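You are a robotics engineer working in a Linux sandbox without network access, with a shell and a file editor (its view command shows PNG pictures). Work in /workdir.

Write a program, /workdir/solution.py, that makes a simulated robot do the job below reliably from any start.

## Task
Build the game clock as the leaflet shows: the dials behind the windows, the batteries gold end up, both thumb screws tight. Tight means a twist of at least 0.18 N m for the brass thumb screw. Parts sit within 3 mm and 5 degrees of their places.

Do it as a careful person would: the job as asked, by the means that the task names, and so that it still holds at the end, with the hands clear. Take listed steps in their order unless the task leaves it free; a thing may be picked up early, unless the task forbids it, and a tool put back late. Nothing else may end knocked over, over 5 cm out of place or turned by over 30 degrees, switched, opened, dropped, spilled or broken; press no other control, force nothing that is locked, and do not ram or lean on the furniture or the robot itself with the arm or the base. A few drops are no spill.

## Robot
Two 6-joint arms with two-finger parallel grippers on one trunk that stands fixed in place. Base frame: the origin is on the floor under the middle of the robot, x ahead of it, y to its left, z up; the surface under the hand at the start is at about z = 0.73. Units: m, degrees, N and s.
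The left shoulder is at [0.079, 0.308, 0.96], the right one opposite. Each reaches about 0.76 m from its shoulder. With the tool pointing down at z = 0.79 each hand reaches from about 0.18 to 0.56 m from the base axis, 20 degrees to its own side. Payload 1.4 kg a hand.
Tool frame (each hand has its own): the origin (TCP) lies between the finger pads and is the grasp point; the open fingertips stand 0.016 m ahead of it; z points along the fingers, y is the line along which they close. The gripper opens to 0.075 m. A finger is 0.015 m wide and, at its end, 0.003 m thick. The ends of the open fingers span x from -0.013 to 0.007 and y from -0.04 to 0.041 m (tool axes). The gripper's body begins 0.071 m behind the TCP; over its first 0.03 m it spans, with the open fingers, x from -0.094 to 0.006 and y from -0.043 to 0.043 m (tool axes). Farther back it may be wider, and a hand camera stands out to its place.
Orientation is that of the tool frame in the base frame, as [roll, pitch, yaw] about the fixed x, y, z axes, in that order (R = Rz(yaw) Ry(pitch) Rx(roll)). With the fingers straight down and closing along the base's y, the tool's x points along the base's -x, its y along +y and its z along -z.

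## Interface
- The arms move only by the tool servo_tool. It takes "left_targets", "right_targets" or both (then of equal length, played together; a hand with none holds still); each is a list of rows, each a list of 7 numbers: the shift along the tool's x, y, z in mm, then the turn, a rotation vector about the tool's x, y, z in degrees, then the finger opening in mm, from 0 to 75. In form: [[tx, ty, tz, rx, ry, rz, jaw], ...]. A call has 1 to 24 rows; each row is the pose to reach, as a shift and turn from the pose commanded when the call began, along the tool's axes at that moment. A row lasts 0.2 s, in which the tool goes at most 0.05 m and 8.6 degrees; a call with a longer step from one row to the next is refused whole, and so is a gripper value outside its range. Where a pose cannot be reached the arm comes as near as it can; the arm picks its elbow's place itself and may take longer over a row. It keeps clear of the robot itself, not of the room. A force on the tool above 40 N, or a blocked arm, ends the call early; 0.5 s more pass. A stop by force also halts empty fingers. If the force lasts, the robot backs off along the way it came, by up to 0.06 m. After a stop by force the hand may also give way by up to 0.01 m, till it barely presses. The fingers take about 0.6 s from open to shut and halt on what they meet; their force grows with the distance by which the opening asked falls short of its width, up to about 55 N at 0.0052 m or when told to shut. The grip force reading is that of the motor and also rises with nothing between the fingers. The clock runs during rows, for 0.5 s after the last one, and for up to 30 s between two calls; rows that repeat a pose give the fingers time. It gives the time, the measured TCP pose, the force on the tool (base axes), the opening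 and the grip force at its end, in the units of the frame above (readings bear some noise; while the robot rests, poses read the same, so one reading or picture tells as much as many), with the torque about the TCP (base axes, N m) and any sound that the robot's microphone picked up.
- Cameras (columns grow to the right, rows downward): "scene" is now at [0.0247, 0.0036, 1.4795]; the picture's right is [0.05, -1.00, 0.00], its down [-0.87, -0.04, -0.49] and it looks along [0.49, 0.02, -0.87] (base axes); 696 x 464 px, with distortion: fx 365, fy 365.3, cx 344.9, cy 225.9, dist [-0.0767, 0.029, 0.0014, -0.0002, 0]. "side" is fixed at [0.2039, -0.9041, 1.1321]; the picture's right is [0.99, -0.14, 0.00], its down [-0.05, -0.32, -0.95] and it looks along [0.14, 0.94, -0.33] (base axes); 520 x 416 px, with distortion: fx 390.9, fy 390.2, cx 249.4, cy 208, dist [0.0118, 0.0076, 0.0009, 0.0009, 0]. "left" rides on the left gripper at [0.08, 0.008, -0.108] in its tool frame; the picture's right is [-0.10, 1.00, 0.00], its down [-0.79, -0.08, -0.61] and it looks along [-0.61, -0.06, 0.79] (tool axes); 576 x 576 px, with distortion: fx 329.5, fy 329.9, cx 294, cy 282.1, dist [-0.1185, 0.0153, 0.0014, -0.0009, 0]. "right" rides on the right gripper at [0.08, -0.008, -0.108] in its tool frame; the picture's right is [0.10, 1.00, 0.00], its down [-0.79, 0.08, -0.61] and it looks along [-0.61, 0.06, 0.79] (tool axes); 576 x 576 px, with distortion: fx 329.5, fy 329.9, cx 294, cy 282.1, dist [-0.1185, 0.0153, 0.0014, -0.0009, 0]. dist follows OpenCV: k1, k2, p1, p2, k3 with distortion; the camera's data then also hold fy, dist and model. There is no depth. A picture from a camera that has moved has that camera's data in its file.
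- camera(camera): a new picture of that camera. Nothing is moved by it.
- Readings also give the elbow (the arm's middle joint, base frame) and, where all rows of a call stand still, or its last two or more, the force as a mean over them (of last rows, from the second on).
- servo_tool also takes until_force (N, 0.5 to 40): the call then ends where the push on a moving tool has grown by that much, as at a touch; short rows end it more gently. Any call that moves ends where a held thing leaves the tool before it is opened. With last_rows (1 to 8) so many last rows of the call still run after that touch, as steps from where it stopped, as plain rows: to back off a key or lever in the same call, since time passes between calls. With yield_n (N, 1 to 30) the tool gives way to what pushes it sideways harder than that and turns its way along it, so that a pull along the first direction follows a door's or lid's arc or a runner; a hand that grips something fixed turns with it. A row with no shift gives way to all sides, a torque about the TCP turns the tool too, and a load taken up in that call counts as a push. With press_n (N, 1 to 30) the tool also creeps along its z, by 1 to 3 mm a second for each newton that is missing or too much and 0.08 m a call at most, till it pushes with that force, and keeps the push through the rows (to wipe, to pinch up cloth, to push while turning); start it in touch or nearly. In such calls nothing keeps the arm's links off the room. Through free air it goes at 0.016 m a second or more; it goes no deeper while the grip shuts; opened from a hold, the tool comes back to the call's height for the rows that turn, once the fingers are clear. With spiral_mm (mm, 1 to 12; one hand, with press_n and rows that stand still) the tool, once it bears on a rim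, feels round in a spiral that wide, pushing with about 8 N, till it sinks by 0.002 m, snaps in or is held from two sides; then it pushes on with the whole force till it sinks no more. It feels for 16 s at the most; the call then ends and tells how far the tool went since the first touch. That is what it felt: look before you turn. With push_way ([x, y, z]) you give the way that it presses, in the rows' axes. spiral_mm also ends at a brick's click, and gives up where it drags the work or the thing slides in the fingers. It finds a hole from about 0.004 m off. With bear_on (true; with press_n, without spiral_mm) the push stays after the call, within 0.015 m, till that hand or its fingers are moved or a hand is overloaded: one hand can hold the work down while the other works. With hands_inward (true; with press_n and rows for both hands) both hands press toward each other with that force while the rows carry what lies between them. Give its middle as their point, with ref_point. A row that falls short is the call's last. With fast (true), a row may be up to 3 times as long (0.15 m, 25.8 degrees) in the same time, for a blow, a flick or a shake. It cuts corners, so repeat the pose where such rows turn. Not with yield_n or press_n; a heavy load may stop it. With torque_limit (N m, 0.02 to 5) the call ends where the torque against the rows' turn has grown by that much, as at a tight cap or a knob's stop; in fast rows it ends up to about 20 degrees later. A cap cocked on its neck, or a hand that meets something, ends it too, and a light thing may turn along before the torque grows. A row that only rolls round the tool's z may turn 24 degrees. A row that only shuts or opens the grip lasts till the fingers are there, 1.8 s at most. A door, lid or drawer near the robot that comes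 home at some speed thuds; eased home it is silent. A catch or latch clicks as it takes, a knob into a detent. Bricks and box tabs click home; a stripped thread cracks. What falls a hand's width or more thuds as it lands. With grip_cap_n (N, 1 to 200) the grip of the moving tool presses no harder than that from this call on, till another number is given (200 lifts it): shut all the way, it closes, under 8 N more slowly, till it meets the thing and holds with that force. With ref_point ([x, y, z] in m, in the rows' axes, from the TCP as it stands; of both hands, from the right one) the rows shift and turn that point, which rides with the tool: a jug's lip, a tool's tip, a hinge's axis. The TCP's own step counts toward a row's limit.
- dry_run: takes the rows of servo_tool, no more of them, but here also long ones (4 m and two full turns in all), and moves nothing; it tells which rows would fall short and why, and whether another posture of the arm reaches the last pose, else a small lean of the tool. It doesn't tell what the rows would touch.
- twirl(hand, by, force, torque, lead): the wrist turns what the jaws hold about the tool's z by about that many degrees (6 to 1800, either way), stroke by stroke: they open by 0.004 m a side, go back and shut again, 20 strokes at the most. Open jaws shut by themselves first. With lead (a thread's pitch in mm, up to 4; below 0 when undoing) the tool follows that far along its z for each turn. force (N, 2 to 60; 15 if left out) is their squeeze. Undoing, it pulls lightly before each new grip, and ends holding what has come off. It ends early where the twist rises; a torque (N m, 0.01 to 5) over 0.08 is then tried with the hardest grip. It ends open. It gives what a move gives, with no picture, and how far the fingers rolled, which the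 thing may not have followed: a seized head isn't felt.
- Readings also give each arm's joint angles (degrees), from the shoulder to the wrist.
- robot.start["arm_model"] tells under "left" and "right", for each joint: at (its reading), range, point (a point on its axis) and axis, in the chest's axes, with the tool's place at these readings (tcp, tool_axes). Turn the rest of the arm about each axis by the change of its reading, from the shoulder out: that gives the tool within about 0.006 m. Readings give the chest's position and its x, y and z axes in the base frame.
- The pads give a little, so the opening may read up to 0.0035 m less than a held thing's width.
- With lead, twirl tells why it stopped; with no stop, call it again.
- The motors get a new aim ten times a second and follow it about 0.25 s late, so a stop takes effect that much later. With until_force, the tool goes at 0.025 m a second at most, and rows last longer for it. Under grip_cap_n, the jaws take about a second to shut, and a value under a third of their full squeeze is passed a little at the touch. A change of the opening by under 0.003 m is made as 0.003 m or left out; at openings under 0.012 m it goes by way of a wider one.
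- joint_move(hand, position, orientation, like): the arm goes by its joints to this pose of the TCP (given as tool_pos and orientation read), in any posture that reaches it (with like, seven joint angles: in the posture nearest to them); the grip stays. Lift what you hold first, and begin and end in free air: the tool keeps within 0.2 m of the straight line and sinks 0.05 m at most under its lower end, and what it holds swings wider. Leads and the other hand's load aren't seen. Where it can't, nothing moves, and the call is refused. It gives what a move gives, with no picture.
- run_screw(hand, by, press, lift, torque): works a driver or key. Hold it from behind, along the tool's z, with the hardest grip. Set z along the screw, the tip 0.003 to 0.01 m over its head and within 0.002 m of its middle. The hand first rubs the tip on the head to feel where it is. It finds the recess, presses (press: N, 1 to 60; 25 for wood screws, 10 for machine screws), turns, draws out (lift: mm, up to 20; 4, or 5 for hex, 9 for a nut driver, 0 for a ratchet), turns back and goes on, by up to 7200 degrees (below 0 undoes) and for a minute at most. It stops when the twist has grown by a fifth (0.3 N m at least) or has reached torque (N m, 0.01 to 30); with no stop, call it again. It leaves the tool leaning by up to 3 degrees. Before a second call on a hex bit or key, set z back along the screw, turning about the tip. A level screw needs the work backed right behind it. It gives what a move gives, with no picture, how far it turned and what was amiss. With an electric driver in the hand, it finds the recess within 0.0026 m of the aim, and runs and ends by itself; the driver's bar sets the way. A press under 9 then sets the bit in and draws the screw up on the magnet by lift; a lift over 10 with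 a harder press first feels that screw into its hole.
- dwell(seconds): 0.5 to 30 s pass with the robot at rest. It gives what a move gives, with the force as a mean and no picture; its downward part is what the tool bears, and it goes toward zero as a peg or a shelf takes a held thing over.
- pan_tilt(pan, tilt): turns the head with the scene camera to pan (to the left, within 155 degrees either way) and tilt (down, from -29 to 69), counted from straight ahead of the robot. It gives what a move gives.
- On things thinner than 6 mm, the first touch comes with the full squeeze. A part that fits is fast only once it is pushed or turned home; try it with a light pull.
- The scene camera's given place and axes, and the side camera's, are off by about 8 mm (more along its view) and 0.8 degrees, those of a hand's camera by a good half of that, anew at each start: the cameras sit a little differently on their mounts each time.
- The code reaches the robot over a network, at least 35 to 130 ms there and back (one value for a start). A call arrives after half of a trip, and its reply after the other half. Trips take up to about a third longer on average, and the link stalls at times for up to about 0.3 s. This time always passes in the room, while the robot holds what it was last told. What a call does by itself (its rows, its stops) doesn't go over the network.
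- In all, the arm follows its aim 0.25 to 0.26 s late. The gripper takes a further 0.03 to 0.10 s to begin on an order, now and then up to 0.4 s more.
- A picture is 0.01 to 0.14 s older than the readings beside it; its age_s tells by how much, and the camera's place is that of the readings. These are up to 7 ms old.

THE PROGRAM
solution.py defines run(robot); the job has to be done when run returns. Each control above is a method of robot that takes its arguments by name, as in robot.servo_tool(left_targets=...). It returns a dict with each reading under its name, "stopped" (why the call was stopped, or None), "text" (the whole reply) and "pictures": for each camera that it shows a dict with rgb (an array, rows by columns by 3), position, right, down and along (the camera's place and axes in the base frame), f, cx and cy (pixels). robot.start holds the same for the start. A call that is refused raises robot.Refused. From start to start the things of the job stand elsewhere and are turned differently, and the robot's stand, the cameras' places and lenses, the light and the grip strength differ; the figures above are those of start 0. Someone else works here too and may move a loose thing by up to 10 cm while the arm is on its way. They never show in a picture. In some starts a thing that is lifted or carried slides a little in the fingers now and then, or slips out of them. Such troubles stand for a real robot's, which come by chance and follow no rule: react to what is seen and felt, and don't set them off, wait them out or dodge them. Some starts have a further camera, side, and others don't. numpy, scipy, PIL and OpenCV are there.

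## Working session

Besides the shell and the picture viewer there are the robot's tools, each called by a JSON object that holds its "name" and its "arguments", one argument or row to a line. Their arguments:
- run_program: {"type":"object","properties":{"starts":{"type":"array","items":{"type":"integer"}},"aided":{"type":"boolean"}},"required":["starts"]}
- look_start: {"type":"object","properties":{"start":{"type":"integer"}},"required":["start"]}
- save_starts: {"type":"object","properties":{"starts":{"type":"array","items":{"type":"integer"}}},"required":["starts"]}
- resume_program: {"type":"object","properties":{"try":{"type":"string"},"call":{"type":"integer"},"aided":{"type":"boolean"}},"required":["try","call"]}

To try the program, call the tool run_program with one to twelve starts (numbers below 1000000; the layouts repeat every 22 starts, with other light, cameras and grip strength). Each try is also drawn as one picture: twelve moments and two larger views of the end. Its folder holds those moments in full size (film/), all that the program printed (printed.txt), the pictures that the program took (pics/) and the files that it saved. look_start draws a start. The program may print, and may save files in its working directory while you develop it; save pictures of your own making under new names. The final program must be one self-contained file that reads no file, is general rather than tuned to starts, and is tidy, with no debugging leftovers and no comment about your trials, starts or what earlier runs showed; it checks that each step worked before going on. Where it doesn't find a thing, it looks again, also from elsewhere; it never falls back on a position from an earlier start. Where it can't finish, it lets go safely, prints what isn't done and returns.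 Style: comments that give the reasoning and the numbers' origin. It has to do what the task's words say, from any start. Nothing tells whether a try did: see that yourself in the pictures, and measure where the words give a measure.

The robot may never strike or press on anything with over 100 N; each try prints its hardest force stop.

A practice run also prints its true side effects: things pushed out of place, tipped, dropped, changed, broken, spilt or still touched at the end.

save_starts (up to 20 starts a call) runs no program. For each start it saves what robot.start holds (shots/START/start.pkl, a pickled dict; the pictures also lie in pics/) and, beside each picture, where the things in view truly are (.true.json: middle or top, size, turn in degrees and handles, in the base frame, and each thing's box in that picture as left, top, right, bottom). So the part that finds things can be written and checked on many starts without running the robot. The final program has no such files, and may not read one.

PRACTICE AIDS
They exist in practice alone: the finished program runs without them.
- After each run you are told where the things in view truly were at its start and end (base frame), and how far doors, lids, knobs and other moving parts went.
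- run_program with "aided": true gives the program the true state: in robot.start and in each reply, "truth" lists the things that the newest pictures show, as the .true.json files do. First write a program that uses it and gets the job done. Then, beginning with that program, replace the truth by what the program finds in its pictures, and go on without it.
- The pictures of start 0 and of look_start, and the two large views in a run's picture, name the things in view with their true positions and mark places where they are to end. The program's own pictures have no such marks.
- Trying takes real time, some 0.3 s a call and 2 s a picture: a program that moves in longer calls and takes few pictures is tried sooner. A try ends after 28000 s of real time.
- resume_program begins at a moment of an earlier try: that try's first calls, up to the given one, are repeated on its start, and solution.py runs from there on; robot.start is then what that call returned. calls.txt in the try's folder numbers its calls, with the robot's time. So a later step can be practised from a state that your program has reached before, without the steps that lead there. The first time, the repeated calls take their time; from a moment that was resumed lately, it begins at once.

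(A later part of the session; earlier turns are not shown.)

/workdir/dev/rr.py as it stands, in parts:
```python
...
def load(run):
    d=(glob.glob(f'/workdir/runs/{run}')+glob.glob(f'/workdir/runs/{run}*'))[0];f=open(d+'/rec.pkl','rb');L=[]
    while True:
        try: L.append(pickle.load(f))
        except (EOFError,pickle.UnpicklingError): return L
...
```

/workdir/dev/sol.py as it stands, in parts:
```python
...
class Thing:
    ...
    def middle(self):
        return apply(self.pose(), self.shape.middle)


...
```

```bash
cd /workdir/dev; cat > errs.py <<'E'
"""errs.py run lo hi step: arm offsets at each look"""
from rr import *
L=[x for x in load(sys.argv[1]) if x[0]=='look']
lo,hi,st=map(int,sys.argv[2:5])
np.set_printoptions(precision=1,suppress=True,linewidth=200)
for i in range(lo,min(hi,len(L)),st):
    arms,things,P,n,case,sought=pickle.loads(L[i][4])
    print(i,L[i][1][0],'L',arms[0].errors[0]/DEG,'R',arms[1].errors[0]/DEG,'sagR',arms[1].errors[1][3:]/DEG,'cam',arms[1].errors[5]/np.repeat((MM,DEG),3), [t.kind[:3] for t in things if t.seen==n])
E
python errs.py 036_start115 0 60 1; python errs.py 036_start115 60 253 12
```

```text
0 l L [0. 0. 0. 0. 0. 0.] R [0. 0. 0. 0. 0. 0.] sagR [2.  2.4 0. ] cam [0. 0. 0. 0. 0. 0.] []
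1 r L [ 0.   0.5  0.3  4.6 -2.8  0.4] R [0. 0. 0. 0. 0. 0.] sagR [2.  2.4 0. ] cam [0. 0. 0. 0. 0. 0.] ['mov', 'roc', 'bat']
2 l L [ 0.   0.5  0.3  4.6 -2.8  0.4] R [ 0.1 -0.6 -0.5 -1.9  1.6  0. ] sagR [ 2.   2.4 -0. ] cam [ 5.2 -6.8 -5.8 -0.1  0.1 -0. ] ['hol', 'mov', 'bat', 'scr']
3 l L [ 0.2 -0.1  0.1  5.8 -2.6 -1. ] R [ 0.1 -0.6 -0.5 -1.9  1.6  0. ] sagR [ 2.   2.4 -0. ] cam [ 5.2 -6.8 -5.8 -0.1  0.1 -0. ] ['mov', 'roc', 'bat', 'cas', 'pan', 'hol', 'scr', 'bla']
4 l L [ 0.  -0.2 -0.3  6.8 -2.3 -0.2] R [ 0.1 -0.6 -0.5 -1.9  1.6  0. ] sagR [ 2.   2.4 -0. ] cam [ 5.2 -6.8 -5.8 -0.1  0.1 -0. ] ['bat', 'cas', 'pan', 'pan', 'bla', 'top', 'roc']
5 l L [ 0.  -0.2 -0.2  6.7 -2.3 -0.2] R [ 0.1 -0.6 -0.5 -1.9  1.6  0. ] sagR [ 2.   2.4 -0. ] cam [ 5.2 -6.8 -5.8 -0.1  0.1 -0. ] ['hol', 'mov', 'bat', 'scr', 'roc', 'whi']
6 r L [-0.  -0.3 -0.   6.6 -2.2 -0.1] R [ 0.1 -0.6 -0.5 -1.9  1.6  0. ] sagR [ 2.   2.4 -0. ] cam [ 5.2 -6.8 -5.8 -0.1  0.1 -0. ] ['mov', 'pan', 'pan', 'hol', 'scr']
7 r L [-0.  -0.3 -0.   6.6 -2.2 -0.1] R [ 0.2 -0.4 -0.6 -2.3  1.5 -0.9] sagR [2.  2.2 0. ] cam [ 5.  -6.  -7.3  0.2  0.3 -0. ] ['top']
8 r L [-0.  -0.3 -0.   6.6 -2.2 -0.1] R [ 0.2 -0.2 -0.8 -2.5  1.5 -0.9] sagR [ 2.  2. -0.] cam [ 4.7 -5.8 -6.2  0.3  0.4 -0. ] ['mov', 'top', 'roc']
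9 r L [-0.  -0.3 -0.   6.6 -2.2 -0.1] R [ 0.2 -0.2 -0.8 -2.8  1.7 -1. ] sagR [ 2.1  2.  -0. ] cam [ 4.7 -5.4 -5.6  0.5  0.4  0. ] ['hol', 'scr', 'top']
10 l L [-0.  -0.3 -0.   6.6 -2.2 -0.1] R [ 0.1 -0.2 -0.6 -3.3  1.9 -0.7] sagR [2.1 2.2 0. ] cam [ 4.6 -4.8 -6.1  0.7  0.4  0.2] ['roc', 'cas', 'pan', 'bla', 'roc', 'bat']
11 l L [-0.  -0.6  0.5  6.3 -2.2  0.2] R [ 0.1 -0.2 -0.6 -3.3  1.9 -0.7] sagR [2.1 2.2 0. ] cam [ 4.6 -4.8 -6.1  0.7  0.4  0.2] ['mov', 'hol']
12 l L [-0.  -0.6  0.3  6.6 -2.1  0.3] R [ 0.1 -0.2 -0.6 -3.3  1.9 -0.7] sagR [2.1 2.2 0. ] cam [ 4.6 -4.8 -6.1  0.7  0.4  0.2] ['bat', 'pan', 'hol', 'bla']
13 l L [-0.1 -0.6  0.4  6.4 -2.1  0.1] R [ 0.1 -0.2 -0.6 -3.3  1.9 -0.7] sagR [2.1 2.2 0. ] cam [ 4.6 -4.8 -6.1  0.7  0.4  0.2] ['mov', 'pan', 'hol', 'scr']
14 r L [-0.1 -0.5  0.3  6.5 -2.   0.3] R [ 0.1 -0.2 -0.6 -3.3  1.9 -0.7] sagR [2.1 2.2 0. ] cam [ 4.6 -4.8 -6.1  0.7  0.4  0.2] ['roc', 'bat', 'mov', 'cas', 'pan', 'pan', 'roc', 'bat']
15 r L [-0.1 -0.5  0.3  6.5 -2.   0.3] R [ 0.2 -0.3 -0.6 -3.   1.8 -1.1] sagR [2.2 2.3 0. ] cam [ 4.2 -5.2 -3.2  0.7  0.5  0.2] ['hol', 'mov', 'scr', 'top', 'bat']
16 r L [-0.1 -0.5  0.3  6.5 -2.   0.3] R [ 0.2 -0.3 -0.6 -3.   1.8 -1.1] sagR [2.1 2.3 0. ] cam [ 4.3 -5.3 -3.4  0.6  0.5  0.2] ['roc', 'bat', 'cas', 'pan', 'hol', 'scr', 'bla', 'whi']
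17 r L [-0.1 -0.5  0.3  6.5 -2.   0.3] R [ 0.2 -0.3 -0.6 -3.   1.8 -1.1] sagR [2.1 2.3 0. ] cam [ 4.3 -5.3 -3.4  0.6  0.5  0.2] []
18 l L [-0.1 -0.5  0.3  6.5 -2.   0.3] R [ 0.1 -0.5 -0.5 -3.   1.8 -1.1] sagR [2.1 2.3 0. ] cam [ 4.3 -5.2 -3.1  0.7  0.5  0.1] ['mov', 'top', 'bat']
19 l L [-0.1 -0.5  0.3  6.5 -2.   0.3] R [ 0.1 -0.5 -0.5 -3.   1.8 -1.1] sagR [2.1 2.3 0. ] cam [ 4.3 -5.2 -3.1  0.7  0.5  0.1] []
20 l L [-0.1 -0.5  0.3  6.5 -2.   0.3] R [ 0.1 -0.5 -0.5 -3.   1.8 -1.1] sagR [2.1 2.3 0. ] cam [ 4.3 -5.2 -3.1  0.7  0.5  0.1] ['pan', 'bla']
21 l L [-0.1 -0.5  0.3  6.6 -2.   0.3] R [ 0.1 -0.5 -0.5 -3.   1.8 -1.1] sagR [2.1 2.3 0. ] cam [ 4.3 -5.2 -3.1  0.7  0.5  0.1] ['mov']
22 r L [-0.2 -0.5  0.3  6.6 -2.   0.3] R [ 0.1 -0.5 -0.5 -3.   1.8 -1.1] sagR [2.1 2.3 0. ] cam [ 4.3 -5.2 -3.1  0.7  0.5  0.1] ['top', 'roc']
23 r L [-0.2 -0.5  0.3  6.6 -2.   0.3] R [ 0.1 -0.5 -0.5 -3.   1.8 -1.1] sagR [2.1 2.2 0. ] cam [ 4.3 -5.3 -3.   0.7  0.5  0.1] ['hol', 'mov', 'scr', 'bat']
24 r L [-0.2 -0.5  0.3  6.6 -2.   0.3] R [ 0.3 -0.4 -0.5 -3.2  1.8 -1. ] sagR [2.1 2.3 0. ] cam [ 4.3 -5.2 -3.6  0.7  0.5  0.1] ['roc', 'bat', 'cas', 'pan', 'hol', 'bla', 'roc']
25 r L [-0.2 -0.5  0.3  6.6 -2.   0.3] R [ 0.3 -0.4 -0.5 -3.2  1.8 -1. ] sagR [2.1 2.3 0. ] cam [ 4.3 -5.2 -3.6  0.7  0.5  0.1] []
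26 l L [-0.2 -0.5  0.3  6.6 -2.   0.3] R [ 0.3 -0.2 -0.4 -3.3  1.8 -1. ] sagR [2.1 2.3 0. ] cam [ 4.4 -5.1 -4.3  0.6  0.5  0.1] ['roc', 'bat', 'cas', 'pan', 'hol', 'scr', 'bla', 'roc', 'whi']
27 l L [-0.2 -0.6  0.3  6.6 -2.   0.1] R [ 0.3 -0.2 -0.4 -3.3  1.8 -1. ] sagR [2.1 2.3 0. ] cam [ 4.4 -5.1 -4.3  0.6  0.5  0.1] ['mov']
28 l L [-0.2 -0.6  0.3  6.6 -2.   0. ] R [ 0.3 -0.2 -0.4 -3.3  1.8 -1. ] sagR [2.1 2.3 0. ] cam [ 4.4 -5.1 -4.3  0.6  0.5  0.1] ['roc', 'bat', 'cas', 'pan', 'top', 'roc', 'bat']
29 l L [-0.2 -0.5  0.3  6.6 -2.   0.1] R [ 0.3 -0.2 -0.4 -3.3  1.8 -1. ] sagR [2.1 2.3 0. ] cam [ 4.4 -5.1 -4.3  0.6  0.5  0.1] ['top']
30 r L [-0.2 -0.5  0.3  6.5 -2.   0.1] R [ 0.3 -0.2 -0.4 -3.3  1.8 -1. ] sagR [2.1 2.3 0. ] cam [ 4.4 -5.1 -4.3  0.6  0.5  0.1] ['mov', 'roc', 'pan', 'pan', 'hol', 'scr']
31 r L [-0.2 -0.5  0.3  6.5 -2.   0.1] R [ 0.3 -0.2 -0.4 -3.3  1.8 -1. ] sagR [2.1 2.3 0. ] cam [ 4.4 -5.1 -4.3  0.6  0.5  0.1] []
32 r L [-0.2 -0.5  0.3  6.5 -2.   0.1] R [ 0.3 -0.2 -0.4 -3.3  1.8 -1. ] sagR [2.1 2.3 0. ] cam [ 4.4 -5.1 -4.3  0.6  0.5  0.1] []
33 r L [-0.2 -0.5  0.3  6.5 -2.   0.1] R [ 0.2 -0.2 -0.4 -3.3  1.8 -1.1] sagR [2.1 2.3 0. ] cam [ 4.4 -5.1 -4.3  0.7  0.5  0.1] ['hol', 'mov', 'scr', 'top', 'roc', 'bat', 'whi']
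34 l L [-0.2 -0.5  0.3  6.5 -2.   0.1] R [ 0.2 -0.1 -0.4 -3.3  1.8 -1. ] sagR [2.1 2.3 0. ] cam [ 4.4 -5.1 -4.1  0.7  0.5  0.1] ['roc', 'cas', 'pan']
35 l L [-0.2 -0.3  0.3  6.6 -2.   0. ] R [ 0.2 -0.1 -0.4 -3.3  1.8 -1. ] sagR [2.1 2.3 0. ] cam [ 4.4 -5.1 -4.1  0.7  0.5  0.1] ['mov', 'roc', 'hol', 'scr', 'hol']
36 l L [-0.2 -0.3  0.3  6.5 -2.   0. ] R [ 0.2 -0.1 -0.4 -3.3  1.8 -1. ] sagR [2.1 2.3 0. ] cam [ 4.4 -5.1 -4.1  0.7  0.5  0.1] ['roc', 'bat', 'cas', 'roc', 'bat', 'pan']
37 l L [-0.2 -0.3  0.2  6.6 -2.   0. ] R [ 0.2 -0.1 -0.4 -3.3  1.8 -1. ] sagR [2.1 2.3 0. ] cam [ 4.4 -5.1 -4.1  0.7  0.5  0.1] ['roc', 'bat', 'mov', 'cas', 'roc', 'bat', 'pan', 'pan']
38 r L [-0.2 -0.3  0.2  6.6 -2.   0. ] R [ 0.2 -0.1 -0.4 -3.3  1.8 -1. ] sagR [2.1 2.3 0. ] cam [ 4.4 -5.1 -4.1  0.7  0.5  0.1] ['mov', 'bat', 'hol', 'pan', 'pan']
39 r L [-0.2 -0.3  0.2  6.6 -2.   0. ] R [ 0.2 -0.1 -0.4 -3.3  1.8 -1. ] sagR [2.1 2.3 0. ] cam [ 4.4 -5.1 -4.1  0.7  0.5  0.1] []
40 r L [-0.2 -0.3  0.2  6.6 -2.   0. ] R [ 0.2 -0.1 -0.5 -3.3  1.8 -1.1] sagR [2.1 2.3 0. ] cam [ 4.3 -5.1 -3.9  0.7  0.5  0.1] ['top', 'hol', 'scr', 'whi']
41 r L [-0.2 -0.3  0.2  6.6 -2.   0. ] R [ 0.2 -0.1 -0.5 -3.3  1.8 -1.1] sagR [2.1 2.3 0. ] cam [ 4.3 -5.1 -3.9  0.7  0.5  0.1] []
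42 r L [-0.2 -0.3  0.2  6.6 -2.   0. ] R [ 0.2 -0.1 -0.5 -3.3  1.8 -1.1] sagR [2.1 2.3 0. ] cam [ 4.3 -5.1 -3.7  0.7  0.5  0.1] ['top', 'hol', 'scr', 'whi']
43 r L [-0.2 -0.3  0.2  6.6 -2.   0. ] R [ 0.2 -0.1 -0.5 -3.3  1.8 -1.1] sagR [2.1 2.3 0. ] cam [ 4.3 -5.1 -3.7  0.7  0.5  0.1] []
44 r L [-0.2 -0.3  0.2  6.6 -2.   0. ] R [ 0.2 -0.1 -0.5 -3.3  1.8 -1.1] sagR [ 2.1  2.3 -0. ] cam [ 4.3 -5.1 -3.6  0.7  0.5  0.1] ['roc', 'cas', 'pan', 'roc']
45 r L [-0.2 -0.3  0.2  6.6 -2.   0. ] R [ 0.5  0.1 -0.6 -3.3  1.8 -1.1] sagR [ 2.   2.3 -0. ] cam [ 4.3 -5.  -3.4  0.7  0.5  0.1] ['roc', 'bat', 'cas', 'hol', 'scr', 'top', 'pan', 'scr', 'whi', 'roc', 'mov', 'bat']
46 l L [-0.2 -0.3  0.2  6.6 -2.   0. ] R [ 0.5  0.2 -0.7 -3.2  1.7 -1.2] sagR [ 2.1  2.3 -0. ] cam [ 4.2 -5.  -3.1  0.8  0.5  0.1] ['top', 'hol', 'whi', 'roc', 'mov', 'bat']
47 l L [-0.2 -0.3  0.2  6.7 -2.   0. ] R [ 0.5  0.2 -0.7 -3.2  1.7 -1.2] sagR [ 2.1  2.3 -0. ] cam [ 4.2 -5.  -3.1  0.8  0.5  0.1] ['mov']
48 l L [-0.2 -0.3  0.2  6.7 -2.   0.1] R [ 0.5  0.2 -0.7 -3.2  1.7 -1.2] sagR [ 2.1  2.3 -0. ] cam [ 4.2 -5.  -3.1  0.8  0.5  0.1] ['mov']
49 r L [-0.2 -0.3  0.2  6.7 -2.   0.1] R [ 0.5  0.2 -0.7 -3.2  1.7 -1.2] sagR [ 2.1  2.3 -0. ] cam [ 4.2 -5.  -3.1  0.8  0.5  0.1] ['cas', 'top']
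50 r L [-0.2 -0.3  0.2  6.7 -2.   0.1] R [ 0.5  0.2 -0.7 -3.2  1.7 -1.3] sagR [ 2.1  2.4 -0. ] cam [ 4.2 -5.  -3.   0.8  0.5  0. ] ['top', 'hol', 'bat']
51 r L [-0.2 -0.3  0.2  6.7 -2.   0.1] R [ 0.6  0.2 -0.7 -3.2  1.7 -1.3] sagR [ 2.   2.4 -0. ] cam [ 4.1 -5.  -2.7  0.8  0.6 -0. ] ['roc', 'bat', 'cas', 'top', 'pan', 'pan', 'hol', 'scr', 'whi', 'roc', 'mov', 'bat']
52 l L [-0.2 -0.3  0.2  6.7 -2.   0.1] R [ 0.6  0.2 -0.7 -3.2  1.8 -1.4] sagR [ 2.1  2.4 -0. ] cam [ 4.1 -4.9 -2.6  0.8  0.6 -0.1] ['roc', 'bat', 'cas', 'hol', 'pan', 'pan', 'roc', 'bla']
53 r L [-0.2 -0.3  0.2  6.6 -2.   0.1] R [ 0.6  0.2 -0.7 -3.2  1.8 -1.4] sagR [ 2.1  2.4 -0. ] cam [ 4.1 -4.9 -2.6  0.8  0.6 -0.1] ['bat', 'hol', 'scr', 'pan', 'bla']
54 r L [-0.2 -0.3  0.2  6.6 -2.   0.1] R [ 0.6  0.2 -0.6 -3.3  1.8 -1.4] sagR [2.  2.3 0. ] cam [ 4.  -4.9 -2.8  0.8  0.6 -0.1] []
55 r L [-0.2 -0.3  0.2  6.6 -2.   0.1] R [ 0.6  0.2 -0.6 -3.3  1.8 -1.4] sagR [2.  2.3 0. ] cam [ 4.  -4.9 -2.8  0.8  0.6 -0.1] []
56 r L [-0.2 -0.3  0.2  6.6 -2.   0.1] R [ 0.6  0.2 -0.6 -3.3  1.8 -1.4] sagR [2.  2.3 0. ] cam [ 4.  -4.9 -2.8  0.8  0.6 -0.1] ['top']
57 r L [-0.2 -0.3  0.2  6.6 -2.   0.1] R [ 0.6  0.2 -0.6 -3.3  1.8 -1.5] sagR [ 2.   2.3 -0. ] cam [ 4.  -4.9 -2.9  0.8  0.6 -0.1] ['top']
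58 r L [-0.2 -0.3  0.2  6.6 -2.   0.1] R [ 0.6  0.3 -0.6 -3.3  1.8 -1.5] sagR [ 1.9  2.3 -0. ] cam [ 3.9 -4.9 -2.9  0.8  0.6 -0.1] []
59 r L [-0.2 -0.3  0.2  6.6 -2.   0.1] R [ 0.6  0.3 -0.6 -3.3  1.8 -1.5] sagR [ 1.9  2.3 -0. ] cam [ 3.9 -4.9 -2.9  0.8  0.6 -0.1] []
60 r L [-0.2 -0.3  0.2  6.6 -2.   0.1] R [ 0.6  0.3 -0.6 -3.3  1.8 -1.5] sagR [ 2.   2.3 -0. ] cam [ 4.  -4.9 -2.9  0.8  0.6 -0.1] ['top']
72 l L [-0.3 -0.3 -0.1  7.  -1.9  0.2] R [ 0.5  0.3 -0.6 -3.3  1.8 -1.6] sagR [ 1.9  2.  -0.1] cam [ 3.9 -5.1 -2.5  0.7  0.7 -0.1] ['cas']
84 l L [-0.6 -0.2 -0.2  6.9 -2.  -0.4] R [ 0.5  0.3 -0.6 -3.3  1.8 -1.6] sagR [ 1.9  2.  -0.1] cam [ 3.9 -5.1 -2.5  0.7  0.7 -0.1] ['bat', 'cas', 'pan', 'pan']
96 l L [-0.5 -0.2 -0.4  7.1 -2.  -0.1] R [ 0.5  0.3 -0.6 -3.3  1.8 -1.6] sagR [ 1.9  2.  -0.1] cam [ 3.8 -5.1 -2.5  0.7  0.7 -0.1] ['bat', 'cas', 'pan', 'pan', 'roc', 'bla']
108 r L [-0.4 -0.2 -0.4  7.1 -1.9  0. ] R [ 0.5  0.2 -0.5 -3.4  1.8 -1.6] sagR [ 1.8  2.1 -0. ] cam [ 3.9 -5.  -2.8  0.7  0.7 -0.1] ['hol', 'mov', 'bat', 'top']
120 r L [-0.4 -0.3 -0.4  7.2 -1.9 -0. ] R [ 0.5  0.3 -0.5 -3.4  1.7 -1.5] sagR [1.9 2.4 0. ] cam [ 3.9 -5.  -2.9  0.8  0.7 -0.1] ['roc', 'bat', 'mov', 'bla']
132 r L [-0.4 -0.3 -0.4  7.2 -1.9 -0.1] R [ 0.5  0.3 -0.4 -3.4  1.7 -1.5] sagR [1.9 2.6 0.1] cam [ 3.9 -4.9 -2.8  0.8  0.7 -0.1] ['mov']
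144 r L [-0.4 -0.3 -0.4  7.2 -1.9 -0.1] R [ 0.6  0.4 -0.4 -3.4  1.7 -1.5] sagR [1.9 2.8 0.1] cam [ 3.9 -4.9 -2.8  0.8  0.6 -0.1] ['bat', 'cas', 'hol', 'pan', 'hol', 'scr', 'roc', 'pan']
156 l L [-0.4 -0.3 -0.5  7.4 -1.9 -0. ] R [ 0.6  0.4 -0.5 -3.4  1.7 -1.5] sagR [1.9 2.8 0.1] cam [ 3.9 -4.9 -2.7  0.8  0.7 -0.1] ['hol', 'scr', 'roc', 'top', 'bat', 'whi']
168 l L [-0.3 -0.2 -0.5  7.4 -1.9 -0.1] R [ 0.6  0.4 -0.5 -3.4  1.7 -1.5] sagR [1.9 2.8 0.1] cam [ 3.9 -4.9 -2.7  0.8  0.7 -0.1] ['bat', 'whi', 'mov']
180 l L [-0.3 -0.1 -0.5  7.4 -1.9 -0. ] R [ 0.6  0.4 -0.5 -3.4  1.7 -1.5] sagR [1.9 2.8 0.1] cam [ 3.9 -4.9 -2.7  0.8  0.7 -0.1] ['mov', 'roc', 'cas', 'pan', 'top', 'bat', 'roc']
192 r L [-0.3 -0.2 -0.4  7.3 -1.9 -0.1] R [ 0.6  0.4 -0.5 -3.4  1.7 -1.5] sagR [1.9 2.8 0.1] cam [ 3.9 -4.9 -2.7  0.8  0.7 -0.1] ['roc', 'cas', 'pan', 'hol', 'bla', 'top', 'whi', 'bat', 'pan']
204 l L [-0.3 -0.3 -0.4  7.4 -1.9 -0.1] R [ 0.6  0.3 -0.3 -3.5  1.7 -1.5] sagR [1.9 2.7 0. ] cam [ 3.9 -4.9 -2.6  0.8  0.7 -0.1] ['hol', 'bat', 'whi']
216 r L [-0.3 -0.2 -0.4  7.4 -1.9 -0.1] R [ 0.6  0.3 -0.3 -3.5  1.7 -1.5] sagR [1.9 2.7 0.1] cam [ 3.9 -4.9 -2.6  0.8  0.7 -0.1] []
228 r L [-0.3 -0.2 -0.4  7.4 -1.9 -0.1] R [ 0.6  0.3 -0.3 -3.6  1.7 -1.5] sagR [1.9 2.7 0.1] cam [ 3.8 -4.9 -2.6  0.8  0.7 -0.2] []
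240 r L [-0.3 -0.2 -0.4  7.4 -1.9 -0.1] R [ 0.6  0.4 -0.3 -3.6  1.7 -1.6] sagR [2.  2.7 0.1] cam [ 3.8 -4.9 -2.6  0.8  0.7 -0.2] []
252 r L [-0.3 -0.2 -0.4  7.4 -1.9 -0.1] R [ 0.6  0.4 -0.3 -3.6  1.7 -1.6] sagR [2.  2.7 0.1] cam [ 3.7 -4.8 -2.6  0.8  0.7 -0.2] []
```

{"name": "save_starts", "arguments": {
  "starts": [115,117,114]
}}

```text
shots/115: start.pkl, pics/000_scene.true.json, pics/000_right.true.json, pics/000_left.true.json, pics/000_side.true.json
shots/117: start.pkl, pics/000_scene.true.json, pics/000_right.true.json, pics/000_left.true.json, pics/000_side.true.json
shots/114: start.pkl, pics/000_scene.true.json, pics/000_right.true.json, pics/000_left.true.json, pics/000_side.true.json
```

```bash
cd /workdir/dev; cat > trk.py <<'E'
"""trk.py run lo hi kinds..: estimates after each look that saw them"""
from rr import *
L=[x for x in load(sys.argv[1]) if x[0]=='look']
lo,hi=map(int,sys.argv[2:4])
np.set_printoptions(precision=0,suppress=True,linewidth=200)
for i in range(lo+1,min(hi,len(L))):
    arms,things,P,n,case,sought=pickle.loads(L[i][4])
    for t in things: t.shape=SHAPES[t.kind]
    s=' '.join(f"{t.kind[:6]}{t.middle()/MM}" for t in things if t.seen==n and t.kind.replace(' ','_') in sys.argv[4:])
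    if s: print(i-1,L[i-1][1][0],s)
E
python trk.py 036_start115 0 115 top case holder pane_holder
```

```text
1 r holder[ 409. -171.  741.]
2 l case[533. 117. 783.] pane h[601. 354. 740.] holder[388. 415. 741.]
3 l case[533. 119. 783.] pane h[599. 356. 740.] top[ 700. -156.  744.]
4 l holder[ 378. -186.  741.]
5 l pane h[598. 357. 740.] holder[385. 415. 741.]
6 r top[ 742. -135.  745.]
7 r top[ 744. -136.  744.]
8 r holder[ 423. -175.  741.] top[ 745. -135.  744.]
9 r case[570. 136. 783.] pane h[628. 375. 740.]
10 l holder[383. 416. 741.]
11 l pane h[597. 358. 740.] holder[383. 416. 741.]
12 l pane h[598. 357. 740.] holder[384. 415. 741.]
13 l case[532. 118. 783.] pane h[598. 357. 740.]
14 r holder[ 424. -173.  741.] top[ 746. -135.  744.]
15 r case[570. 136. 783.] pane h[629. 374. 740.] holder[415. 427. 741.]
17 r top[ 746. -135.  744.]
19 l pane h[599. 357. 740.]
21 l top[ 698. -157.  744.]
22 r holder[ 424. -173.  741.]
23 r case[569. 138. 783.] pane h[628. 377. 740.] holder[412. 429. 741.]
25 r case[570. 138. 783.] pane h[628. 377. 740.] holder[413. 429. 741.]
27 l case[531. 118. 783.] pane h[598. 356. 740.] top[ 697. -157.  744.]
28 l top[ 711. -161.  744.]
29 l pane h[599. 356. 740.] holder[385. 415. 741.]
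32 r holder[ 424. -173.  741.] top[ 745. -134.  744.]
33 r case[572. 136. 783.] pane h[631. 375. 740.]
34 l holder[385. 415. 741.] holder[597. 371. 741.]
35 l case[531. 118. 783.] pane h[598. 356. 740.]
36 l case[531. 118. 783.] pane h[598. 356. 740.]
37 l holder[385. 415. 741.] pane h[598. 355. 740.]
39 r top[ 745. -134.  744.] holder[ 424. -173.  741.]
41 r top[ 746. -134.  744.] holder[ 424. -173.  741.]
43 r case[572. 136. 783.] pane h[632. 375. 740.]
44 r case[571. 140. 783.] holder[414. 431. 741.] top[ 746. -130.  744.] pane h[629. 380. 740.]
45 r top[ 746. -131.  744.] holder[ 425. -171.  741.]
48 l case[532. 118. 783.] top[ 698. -157.  745.]
49 r top[ 746. -131.  744.] holder[ 426. -171.  741.]
50 r case[570. 141. 783.] top[ 745. -129.  744.] pane h[629. 381. 740.] holder[ 425. -169.  741.]
51 r case[570. 140. 783.] holder[413. 431. 741.] pane h[629. 380. 740.]
52 l holder[386. 414. 741.] pane h[600. 356. 740.]
55 r top[ 744. -131.  744.]
56 r top[ 745. -130.  744.]
59 r top[ 744. -131.  744.]
60 r top[ 745. -131.  744.]
63 r top[ 744. -130.  744.]
64 r top[ 745. -130.  744.]
65 r case[571. 140. 783.]
66 r case[571. 140. 783.]
67 r holder[ 425. -170.  741.] top[ 746. -130.  745.]
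68 r top[ 746. -130.  745.]
70 l case[533. 118. 783.] pane h[600. 355. 740.]
71 l case[543. 116. 783.]
73 l case[532. 117. 783.] holder[386. 413. 741.]
74 l case[532. 117. 783.] top[ 697. -159.  745.]
75 r top[ 746. -130.  744.]
76 l holder[386. 413. 741.] pane h[600. 353. 740.]
77 l holder[386. 413. 741.]
78 l holder[386. 413. 741.]
79 l holder[385. 412. 741.]
80 l holder[386. 412. 741.] pane h[600. 352. 740.]
81 l holder[386. 413. 741.] pane h[600. 352. 740.]
82 l case[531. 116. 783.] pane h[600. 352. 740.]
83 l case[531. 115. 783.] pane h[600. 352. 740.]
84 l case[529. 117. 822.]
85 l case[339. 203. 825.]
86 l case[341. 200. 783.]
87 l case[341. 200. 783.] pane h[600. 353. 740.]
88 l case[341. 200. 783.] holder[386. 413. 742.] pane h[600. 353. 740.]
89 l pane h[605. 353. 740.]
90 l pane h[606. 354. 740.]
91 l case[342. 200. 783.] pane h[599. 352. 740.]
92 l case[342. 200. 783.] pane h[599. 352. 740.]
93 l case[342. 201. 783.] pane h[599. 353. 740.]
94 l case[342. 200. 783.] pane h[599. 353. 740.]
95 l case[342. 201. 783.] pane h[599. 353. 740.]
96 l case[342. 201. 783.] pane h[599. 353. 740.]
97 l holder[386. 413. 741.] pane h[599. 353. 740.]
98 l holder[386. 414. 741.] pane h[599. 353. 740.]
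99 l holder[386. 414. 741.]
100 l holder[386. 414. 741.] pane h[599. 353. 740.]
101 l case[342. 201. 783.] pane h[598. 353. 740.]
102 l case[341. 201. 783.] pane h[598. 353. 740.]
103 l case[342. 201. 783.] pane h[598. 353. 740.]
104 l case[342. 202. 783.] pane h[598. 354. 740.]
105 r top[ 746. -130.  745.]
106 r holder[ 425. -170.  741.] top[ 746. -130.  745.]
107 r holder[ 425. -170.  741.] top[ 746. -130.  745.]
108 r holder[ 425. -170.  741.] top[ 746. -130.  745.]
112 l case[342. 202. 783.] holder[386. 414. 741.] pane h[598. 354. 740.] top[ 693. -158.  744.]
113 l case[342. 202. 783.] holder[386. 414. 741.] pane h[598. 354. 740.] holder[ 375. -184.  741.]
```

```bash
cd /workdir; python - <<'E'
import json,glob
seen={}
for f in glob.glob('shots/115/pics/*.true.json'):
    d=json.load(open(f))
    for t in (d if isinstance(d,list) else d.get('things',d)):
        seen[str(t.get('name'))]=t
for k,t in seen.items(): print(k,{a:b for a,b in t.items() if a not in('name','box','handles')})
E
cd dev; python vw.py 036_start115 0 1 2 3 4 6 2>&1 | cut -c1-150 | grep -v "sc -\|sc 0.[0-4]"
```

```text
wooden clock case {'centre': [0.561, 0.127, 0.782], 'size': [0.216, 0.072, 0.104], 'yaw': 104.0, 'tilt': 0, 'foot_top_z': [0.73, 0.834]}
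clear dial pane {'centre': [0.623, 0.365, 0.778], 'size': [0.162, 0.003, 0.086], 'yaw': -92.0, 'tilt': 1, 'foot_top_z': [0.735, 0.821]}
clock movement {'centre': [0.503, -0.136, 0.768], 'size': [0.064, 0.03, 0.076], 'yaw': -43.0, 'tilt': 0, 'foot_top_z': [0.73, 0.806]}
blue battery {'centre': [0.458, -0.235, 0.755], 'size': [0.014, 0.014, 0.05], 'yaw': 179.0, 'tilt': 0, 'foot_top_z': [0.73, 0.78]}
black clock plunger {'centre': [0.56, 0.307, 0.75], 'size': [0.024, 0.024, 0.04], 'yaw': 124.0, 'tilt': 0, 'foot_top_z': [0.73, 0.769]}
white clock plunger {'centre': [0.354, -0.03, 0.75], 'size': [0.024, 0.024, 0.04], 'yaw': 41.0, 'tilt': 0, 'foot_top_z': [0.73, 0.769]}
orange rocker bar {'centre': [0.405, 0.26, 0.734], 'size': [0.11, 0.012, 0.008], 'yaw': -40.0, 'tilt': 0, 'foot_top_z': [0.73, 0.738]}
wooden clock top {'centre': [0.731, -0.146, 0.745], 'size': [0.216, 0.072, 0.029], 'yaw': 91.0, 'tilt': 0, 'foot_top_z': [0.73, 0.759]}
brass thumb screw {'centre': [0.365, -0.165, 0.739], 'size': [0.024, 0.024, 0.031], 'yaw': -76.0, 'tilt': 66, 'foot_top_z': [0.72, 0.757]}
small parts holder {'centre': [0.41, -0.18, 0.741], 'size': [0.16, 0.05, 0.022], 'yaw': -90.0, 'tilt': 0, 'foot_top_z': [0.73, 0.752]}
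pane holder {'centre': [0.624, 0.365, 0.74], 'size': [0.19, 0.05, 0.02], 'yaw': -92.0, 'tilt': 0, 'foot_top_z': [0.73, 0.75]}
rocker rest {'centre': [0.445, 0.12, 0.736], 'size': [0.1, 0.04, 0.012], 'yaw': -90.0, 'tilt': 0, 'foot_top_z': [0.73, 0.742]}
253 looks
look 0
     holder new0 0 sc 0.96 sup 0.96 ag 0.87 sp 0.00 sh 0.43 st 0.0/0.0 [ 3.56  6.45  9.74 -3.27 -4.72 -0.71]
     rocker rest new0 0 sc 0.68 sup 0.74 ag 0.49 sp 0.00 sh 1.00 st 0.0/0.0 [-7.39 -6.23 -9.05 -1.79 -2.58  0.28]
     movement new0 0 sc 0.98 sup 0.98 ag 0.91 sp 0.00 sh 1.00 st 0.0/0.0 [-23.07 -12.89  27.22   6.21  -2.29   1.36]
     rocker new0 0 sc 0.91 sup 0.91 ag 0.90 sp 0.00 sh 1.00 st 0.0/0.0 [-2.09  0.86  1.4  -0.06 -0.18  0.06]
     battery new0 0 sc 0.89 sup 0.89 ag 0.70 sp 0.00 sh 1.00 st 0.0/0.0 [ 0.95  0.03 -0.32  0.05 -0.11  0.4 ]
look 1
     case new0 0 sc 0.62 sup 0.62 ag 0.83 sp 0.00 sh 0.21 st 0.0/0.0 [  5.71 -35.23 -11.11   2.02  -1.59 -18.63]
     case new0 0 sc 0.86 sup 0.86 ag 0.84 sp 0.00 sh 0.24 st 0.0/0.0 [-18.19   1.38 -22.96  -3.83   0.31  11.5 ]
     holder new0 0 sc 1.00 sup 1.00 ag 0.91 sp 0.00 sh 1.00 st 0.0/0.0 [-3.61  1.84 -8.13 -2.75 -0.13  2.33]
     movement new0 0 sc 1.00 sup 1.00 ag 0.79 sp 0.00 sh 1.00 st 0.0/0.0 [-0.67  4.66 -3.26 -0.37  0.85  1.92]
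     battery new0 0 sc 0.84 sup 0.84 ag 0.62 sp 0.00 sh 1.00 st 0.0/0.0 [ 1.25  0.06 -0.1  -0.03  0.03  0.77]
     screw new0 0 sc 1.01 sup 0.95 ag 0.91 sp 0.02 sh 1.00 st 0.4/0.0 [ 2.6  -0.22  1.19  0.64 -7.54 -3.2 ]
     screw new0 0.12 sc 1.01 sup 0.94 ag 0.91 sp 0.02 sh 1.00 st 0.4/0.0 [ 3.37  0.95  1.3   1.08 -7.31 -0.82]
     screw new1 0 sc 0.83 sup 0.78 ag 0.72 sp 0.00 sh 1.00 st 0.4/0.0 [-1.15 -0.28 -2.05 -0.36  0.15 -0.02]
     screw new1 0.12 sc 0.96 sup 0.90 ag 0.91 sp 0.01 sh 1.00 st 0.4/0.0 [ -8.12 -11.01   4.63 -19.92  12.9    1.38]
     screw new1 0.12 sc 0.50 sup 0.69 ag 0.65 sp 0.17 sh 1.00 st 0.7/0.0 [ 2.36 -2.28  1.73 -9.35 -6.8  -0.37]
look 2
     rocker old sc 1.00 sup 1.00 ag 0.95 sp 0.00 sh 0.45 st 0.0/0.0 [ -0.53 -18.32  -4.26  -0.5   -2.03  -0.35]
     movement old sc 1.00 sup 1.00 ag 0.88 sp 0.00 sh 1.00 st 0.0/0.0 [ -9.74 -10.03 -12.55  -1.21  -0.37  -0.07]
     battery old sc 0.96 sup 1.00 ag 0.51 sp 0.00 sh 1.00 st 0.0/0.0 [-2.59 -3.51  0.34  0.22 -0.1   0.95]
     rocker old sc 0.96 sup 1.00 ag 0.98 sp 0.00 sh 0.46 st 0.0/0.0 [ 3.84 -1.63  0.04  0.17  0.21  0.73]
     case new0 0 sc 0.95 sup 0.95 ag 0.77 sp 0.00 sh 0.68 st 0.0/0.0 [-0.34  9.19  5.48 -0.01  0.51 -0.13]
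     case new0 0 sc 0.72 sup 0.72 ag 0.79 sp 0.00 sh 0.68 st 0.0/0.0 [-2.72 -4.31  5.29 -0.02 -0.47 -0.79]
     holder new0 0 sc 0.54 sup 0.73 ag 0.96 sp 0.12 sh 1.00 st 0.0/0.0 [-3.06  1.88 -0.87  0.1   0.04 -0.03]
     pane holder new0 0 sc 0.97 sup 0.97 ag 0.97 sp 0.00 sh 1.00 st 0.0/0.0 [-1.63  0.38  0.21  0.01  0.05  0.14]
     holder new0 0 sc 1.00 sup 1.00 ag 0.95 sp 0.00 sh 1.00 st 0.0/0.0 [-0.93  0.44  0.88 -0.15  0.12 -1.96]
     screw new0 0 sc 1.03 sup 0.94 ag 0.85 sp 0.04 sh 1.00 st 0.8/0.2 [ 0.68  1.05 -0.86  2.84  0.32  0.14]
     screw new0 0.12 sc 0.98 sup 0.93 ag 0.84 sp 0.06 sh 1.00 st 0.8/0.1 [ 2.4  -1.55 -1.34  4.18  0.6  -0.1 ]
     screw new1 0 sc 0.62 sup 0.52 ag 0.63 sp 0.02 sh 1.00 st 0.8/0.0 [ 2.2  -0.3  -1.11 -0.87 -2.78 -0.01]
     screw new1 0.12 sc 1.00 sup 0.97 ag 0.84 sp 0.07 sh 1.00 st 0.8/0.1 [  7.93 -12.22   5.14 -19.66 -11.13   0.95]
     black plunger new0 0 sc 0.92 sup 0.92 ag 0.89 sp 0.00 sh 1.00 st 0.0/0.0 [-0.8   0.02 -0.07 -0.01 -0.01  0.55]
     black plunger new2 0 sc 0.78 sup 0.82 ag 0.84 sp 0.04 sh 1.00 st 0.0/0.0 [-1.55  0.47 -1.59 -0.02  0.41  0.12]
     black plunger new3 0 sc 0.78 sup 0.91 ag 0.79 sp 0.08 sh 1.00 st 0.0/0.0 [-2.23 -0.93 -0.06 -0.03  0.02  0.07]
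look 3
     case old sc 0.89 sup 0.89 ag 0.93 sp 0.00 sh 0.92 st 0.0/0.0 [ 0.81 -5.56  0.42 -0.49  0.   -0.19]
     pane holder old sc 0.70 sup 0.70 ag 1.00 sp 0.00 sh 0.58 st 0.0/0.0 [ 0.03 -0.48  0.41 -0.06 -0.08 -0.09]
     rocker old sc 0.61 sup 0.61 ag 0.95 sp 0.00 sh 0.37 st 0.0/0.0 [-0.15  0.8   0.3   0.13  0.09  0.05]
     battery old sc 1.00 sup 1.00 ag 0.56 sp 0.00 sh 0.99 st 0.0/0.0 [-1.    0.38  0.57  0.09  0.04 -0.03]
     black plunger old sc 1.00 sup 1.00 ag 0.88 sp 0.00 sh 1.00 st 0.0/0.0 [ 0.85 -0.05 -0.4  -0.09 -0.01  0.14]
     pane old sc 0.97 sup 0.97 ag 1.00 sp 0.00 sh 0.32 st 0.0/0.0 [ 0.23  0.5  -0.07 -0.73 -0.18 -0.07]
     pane holder old sc 0.73 sup 0.73 ag 0.99 sp 0.00 sh 0.58 st 0.0/0.0 [ 0.28  0.09  0.14 -0.07 -0.02 -0.01]
     rocker old sc 0.61 sup 0.61 ag 0.92 sp 0.00 sh 0.37 st 0.0/0.0 [-0.08  0.34  0.    0.04  0.03  0.09]
     pane old sc 0.97 sup 0.97 ag 1.00 sp 0.00 sh 0.32 st 0.0/0.0 [ 0.22  0.5  -0.07 -0.74 -0.18 -0.07]
     top new0 0 sc 0.92 sup 0.92 ag 0.91 sp 0.00 sh 1.00 st 0.0/0.0 [-0.98  0.68 -1.45  0.06 -0.18 -0.41]
     holder new0 0 sc 0.83 sup 0.83 ag 0.99 sp 0.00 sh 0.72 st 0.0/0.0 [ 1.33 -2.26 -0.25  0.05 -0.01  0.39]
     pane holder new0 0 sc 0.71 sup 0.71 ag 1.00 sp 0.00 sh 0.58 st 0.0/0.0 [ 2.58 -2.42  0.1   0.06  0.02  1.08]
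     rocker rest new0 0 sc 0.86 sup 0.86 ag 0.91 sp 0.00 sh 1.00 st 0.0/0.0 [ 1.78 -0.26  0.23  0.04  0.01  0.26]
look 4
     top old sc 1.00 sup 1.00 ag 0.90 sp 0.00 sh 0.08 st 0.0/0.0 [ 1.59  0.17  1.74  0.11 -0.19  0.01]
     holder old sc 0.70 sup 0.97 ag 0.90 sp 0.00 sh 0.98 st 0.0/0.0 [-16.1   32.02   2.97   0.01   0.33  -2.29]
     rocker rest old sc 0.99 sup 0.99 ag 0.95 sp 0.00 sh 0.61 st 0.0/0.0 [-1.8  -0.02  0.71 -0.12  0.14 -0.01]
     top old sc 1.00 sup 1.00 ag 0.90 sp 0.00 sh 0.08 st 0.0/0.0 [ 1.59  0.17  1.74  0.11 -0.19  0.  ]
     holder old sc 0.70 sup 0.97 ag 0.90 sp 0.00 sh 0.98 st 0.0/0.0 [-16.11  32.02   2.97   0.01   0.33  -2.29]
     rocker rest old sc 0.99 sup 0.99 ag 0.95 sp 0.00 sh 0.61 st 0.0/0.0 [-1.8  -0.02  0.71 -0.12  0.14 -0.01]
     holder new0 0 sc 0.97 sup 0.97 ag 0.90 sp 0.00 sh 0.98 st 0.0/0.0 [-3.24 -3.11  1.62  0.02 -0.15 -1.77]
     movement new0 0 sc 1.00 sup 1.00 ag 0.88 sp 0.00 sh 1.00 st 0.0/0.0 [-0.19  0.71 -0.49 -0.05  0.05  1.02]
     battery new0 0 sc 0.96 sup 0.96 ag 0.59 sp 0.00 sh 1.00 st 0.0/0.0 [ 0.08  0.73 -0.09 -0.02  0.02  0.2 ]
     screw new0 0 sc 1.00 sup 1.00 ag 0.96 sp 0.02 sh 0.50 st 0.0/0.0 [  9.42  -0.43   0.41  -0.96 -17.47  -7.42]
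     screw new0 0.12 sc 0.99 sup 1.00 ag 0.95 sp 0.03 sh 0.51 st 0.0/0.0 [ 10.09  -5.08  -0.89  -7.84 -15.59   1.92]
     screw new2 0 sc 0.91 sup 0.91 ag 0.93 sp 0.02 sh 0.54 st 0.0/0.0 [-1.55  1.24 -0.03 -0.57  0.75 -0.02]
     white plunger new0 0 sc 1.00 sup 1.00 ag 0.97 sp 0.00 sh 1.00 st 0.0/0.0 [ 0.16  0.63  0.19 -0.01  0.02  0.01]
look 6
     top new0 0 sc 0.99 sup 0.99 ag 0.93 sp 0.00 sh 0.97 st 0.0/0.0 [ 2.21  0.99 -1.19  0.77 -0.14 -0.26]
     rocker rest new0 0 sc 0.74 sup 0.96 ag 0.98 sp 0.13 sh 0.63 st 0.0/0.0 [-0.74 -4.98  0.09 -0.03  0.    0.92]
     holder new0 0 sc 0.92 sup 0.92 ag 0.92 sp 0.01 sh 0.46 st 0.0/0.0 [-3.49  7.49  6.58 -0.99 -0.33 -6.37]
     holder new0 0 sc 0.92 sup 0.92 ag 0.92 sp 0.01 sh 0.46 st 0.0/0.0 [ 0.21  3.87  6.58  0.88  0.59 12.89]
```

View /workdir/v/a.png

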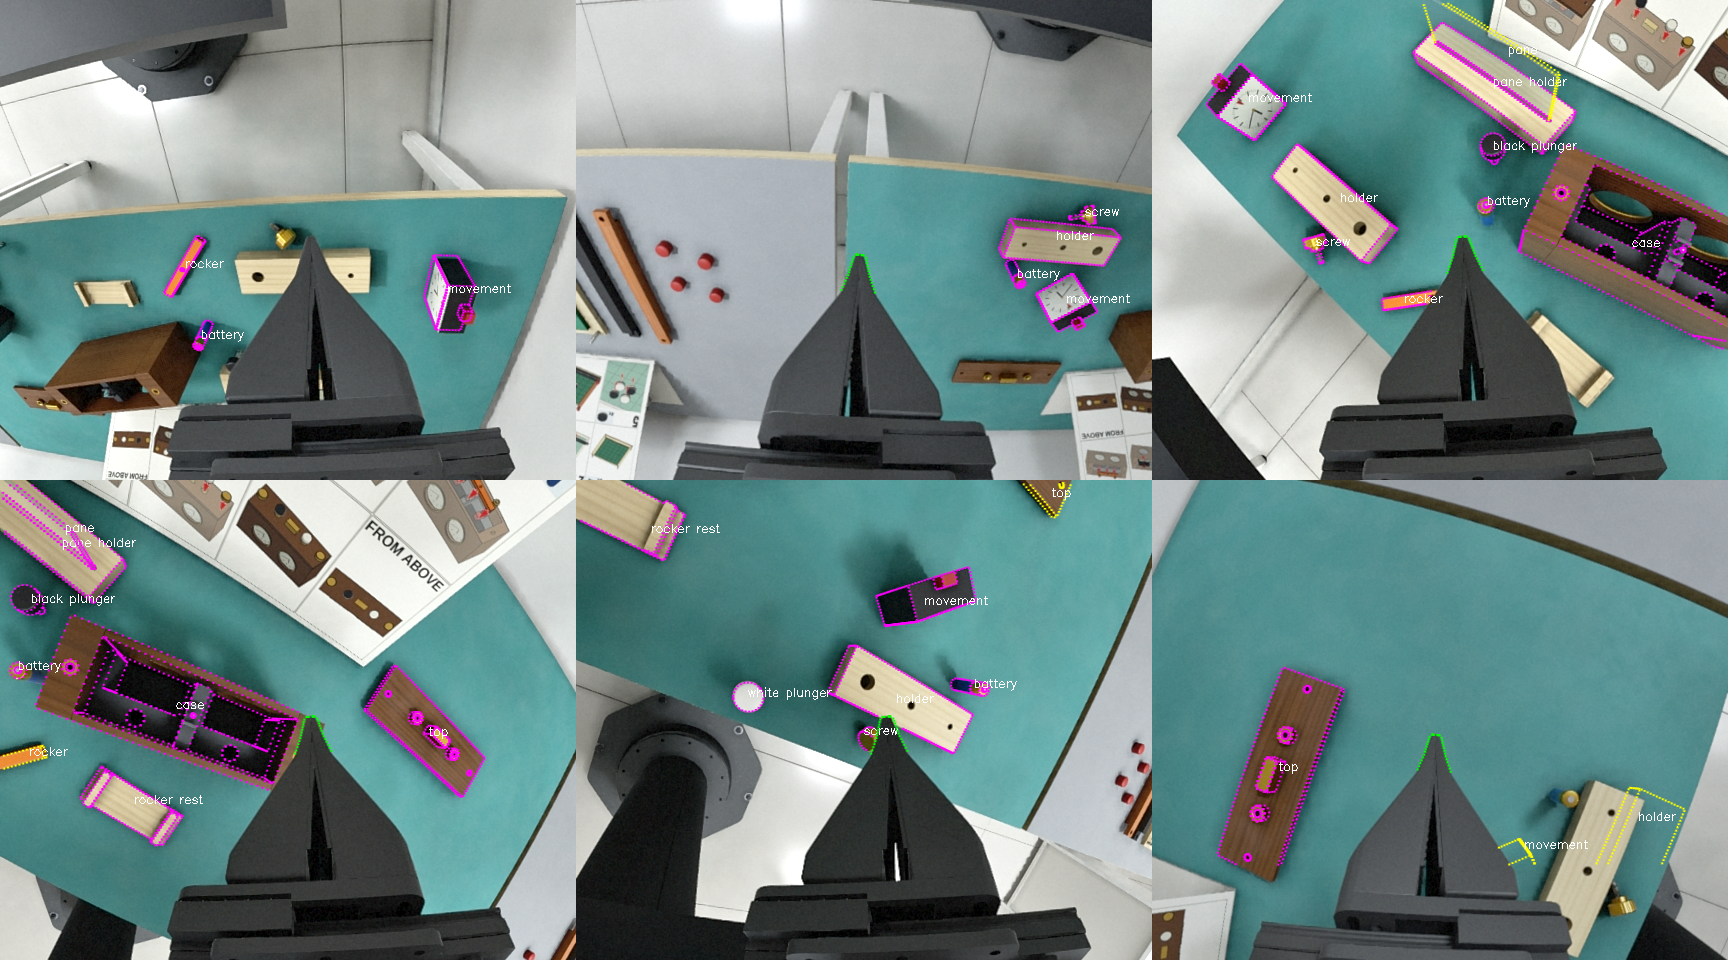

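{"name": "save_starts", "arguments": {
  "starts": [122,124,128,110,112,116,119,121,123]
}}

```text
shots/122: start.pkl, pics/000_scene.true.json, pics/000_right.true.json, pics/000_left.true.json, pics/000_side.true.json
shots/124: start.pkl, pics/000_scene.true.json, pics/000_right.true.json, pics/000_left.true.json, pics/000_side.true.json
shots/128: start.pkl, pics/000_scene.true.json, pics/000_right.true.json, pics/000_left.true.json, pics/000_side.true.json
shots/110: start.pkl, pics/000_scene.true.json, pics/000_right.true.json, pics/000_left.true.json, pics/000_side.true.json
shots/112: start.pkl, pics/000_scene.true.json, pics/000_right.true.json, pics/000_left.true.json, pics/000_side.true.json
shots/116: start.pkl, pics/000_scene.true.json, pics/000_right.true.json, pics/000_left.true.json, pics/000_side.true.json
shots/119: start.pkl, pics/000_scene.true.json, pics/000_right.true.json, pics/000_left.true.json, pics/000_side.true.json
shots/121: start.pkl, pics/000_scene.true.json, pics/000_right.true.json, pics/000_left.true.json, pics/000_side.true.json
shots/123: start.pkl, pics/000_scene.true.json, pics/000_right.true.json, pics/000_left.true.json, pics/000_side.true.json
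```

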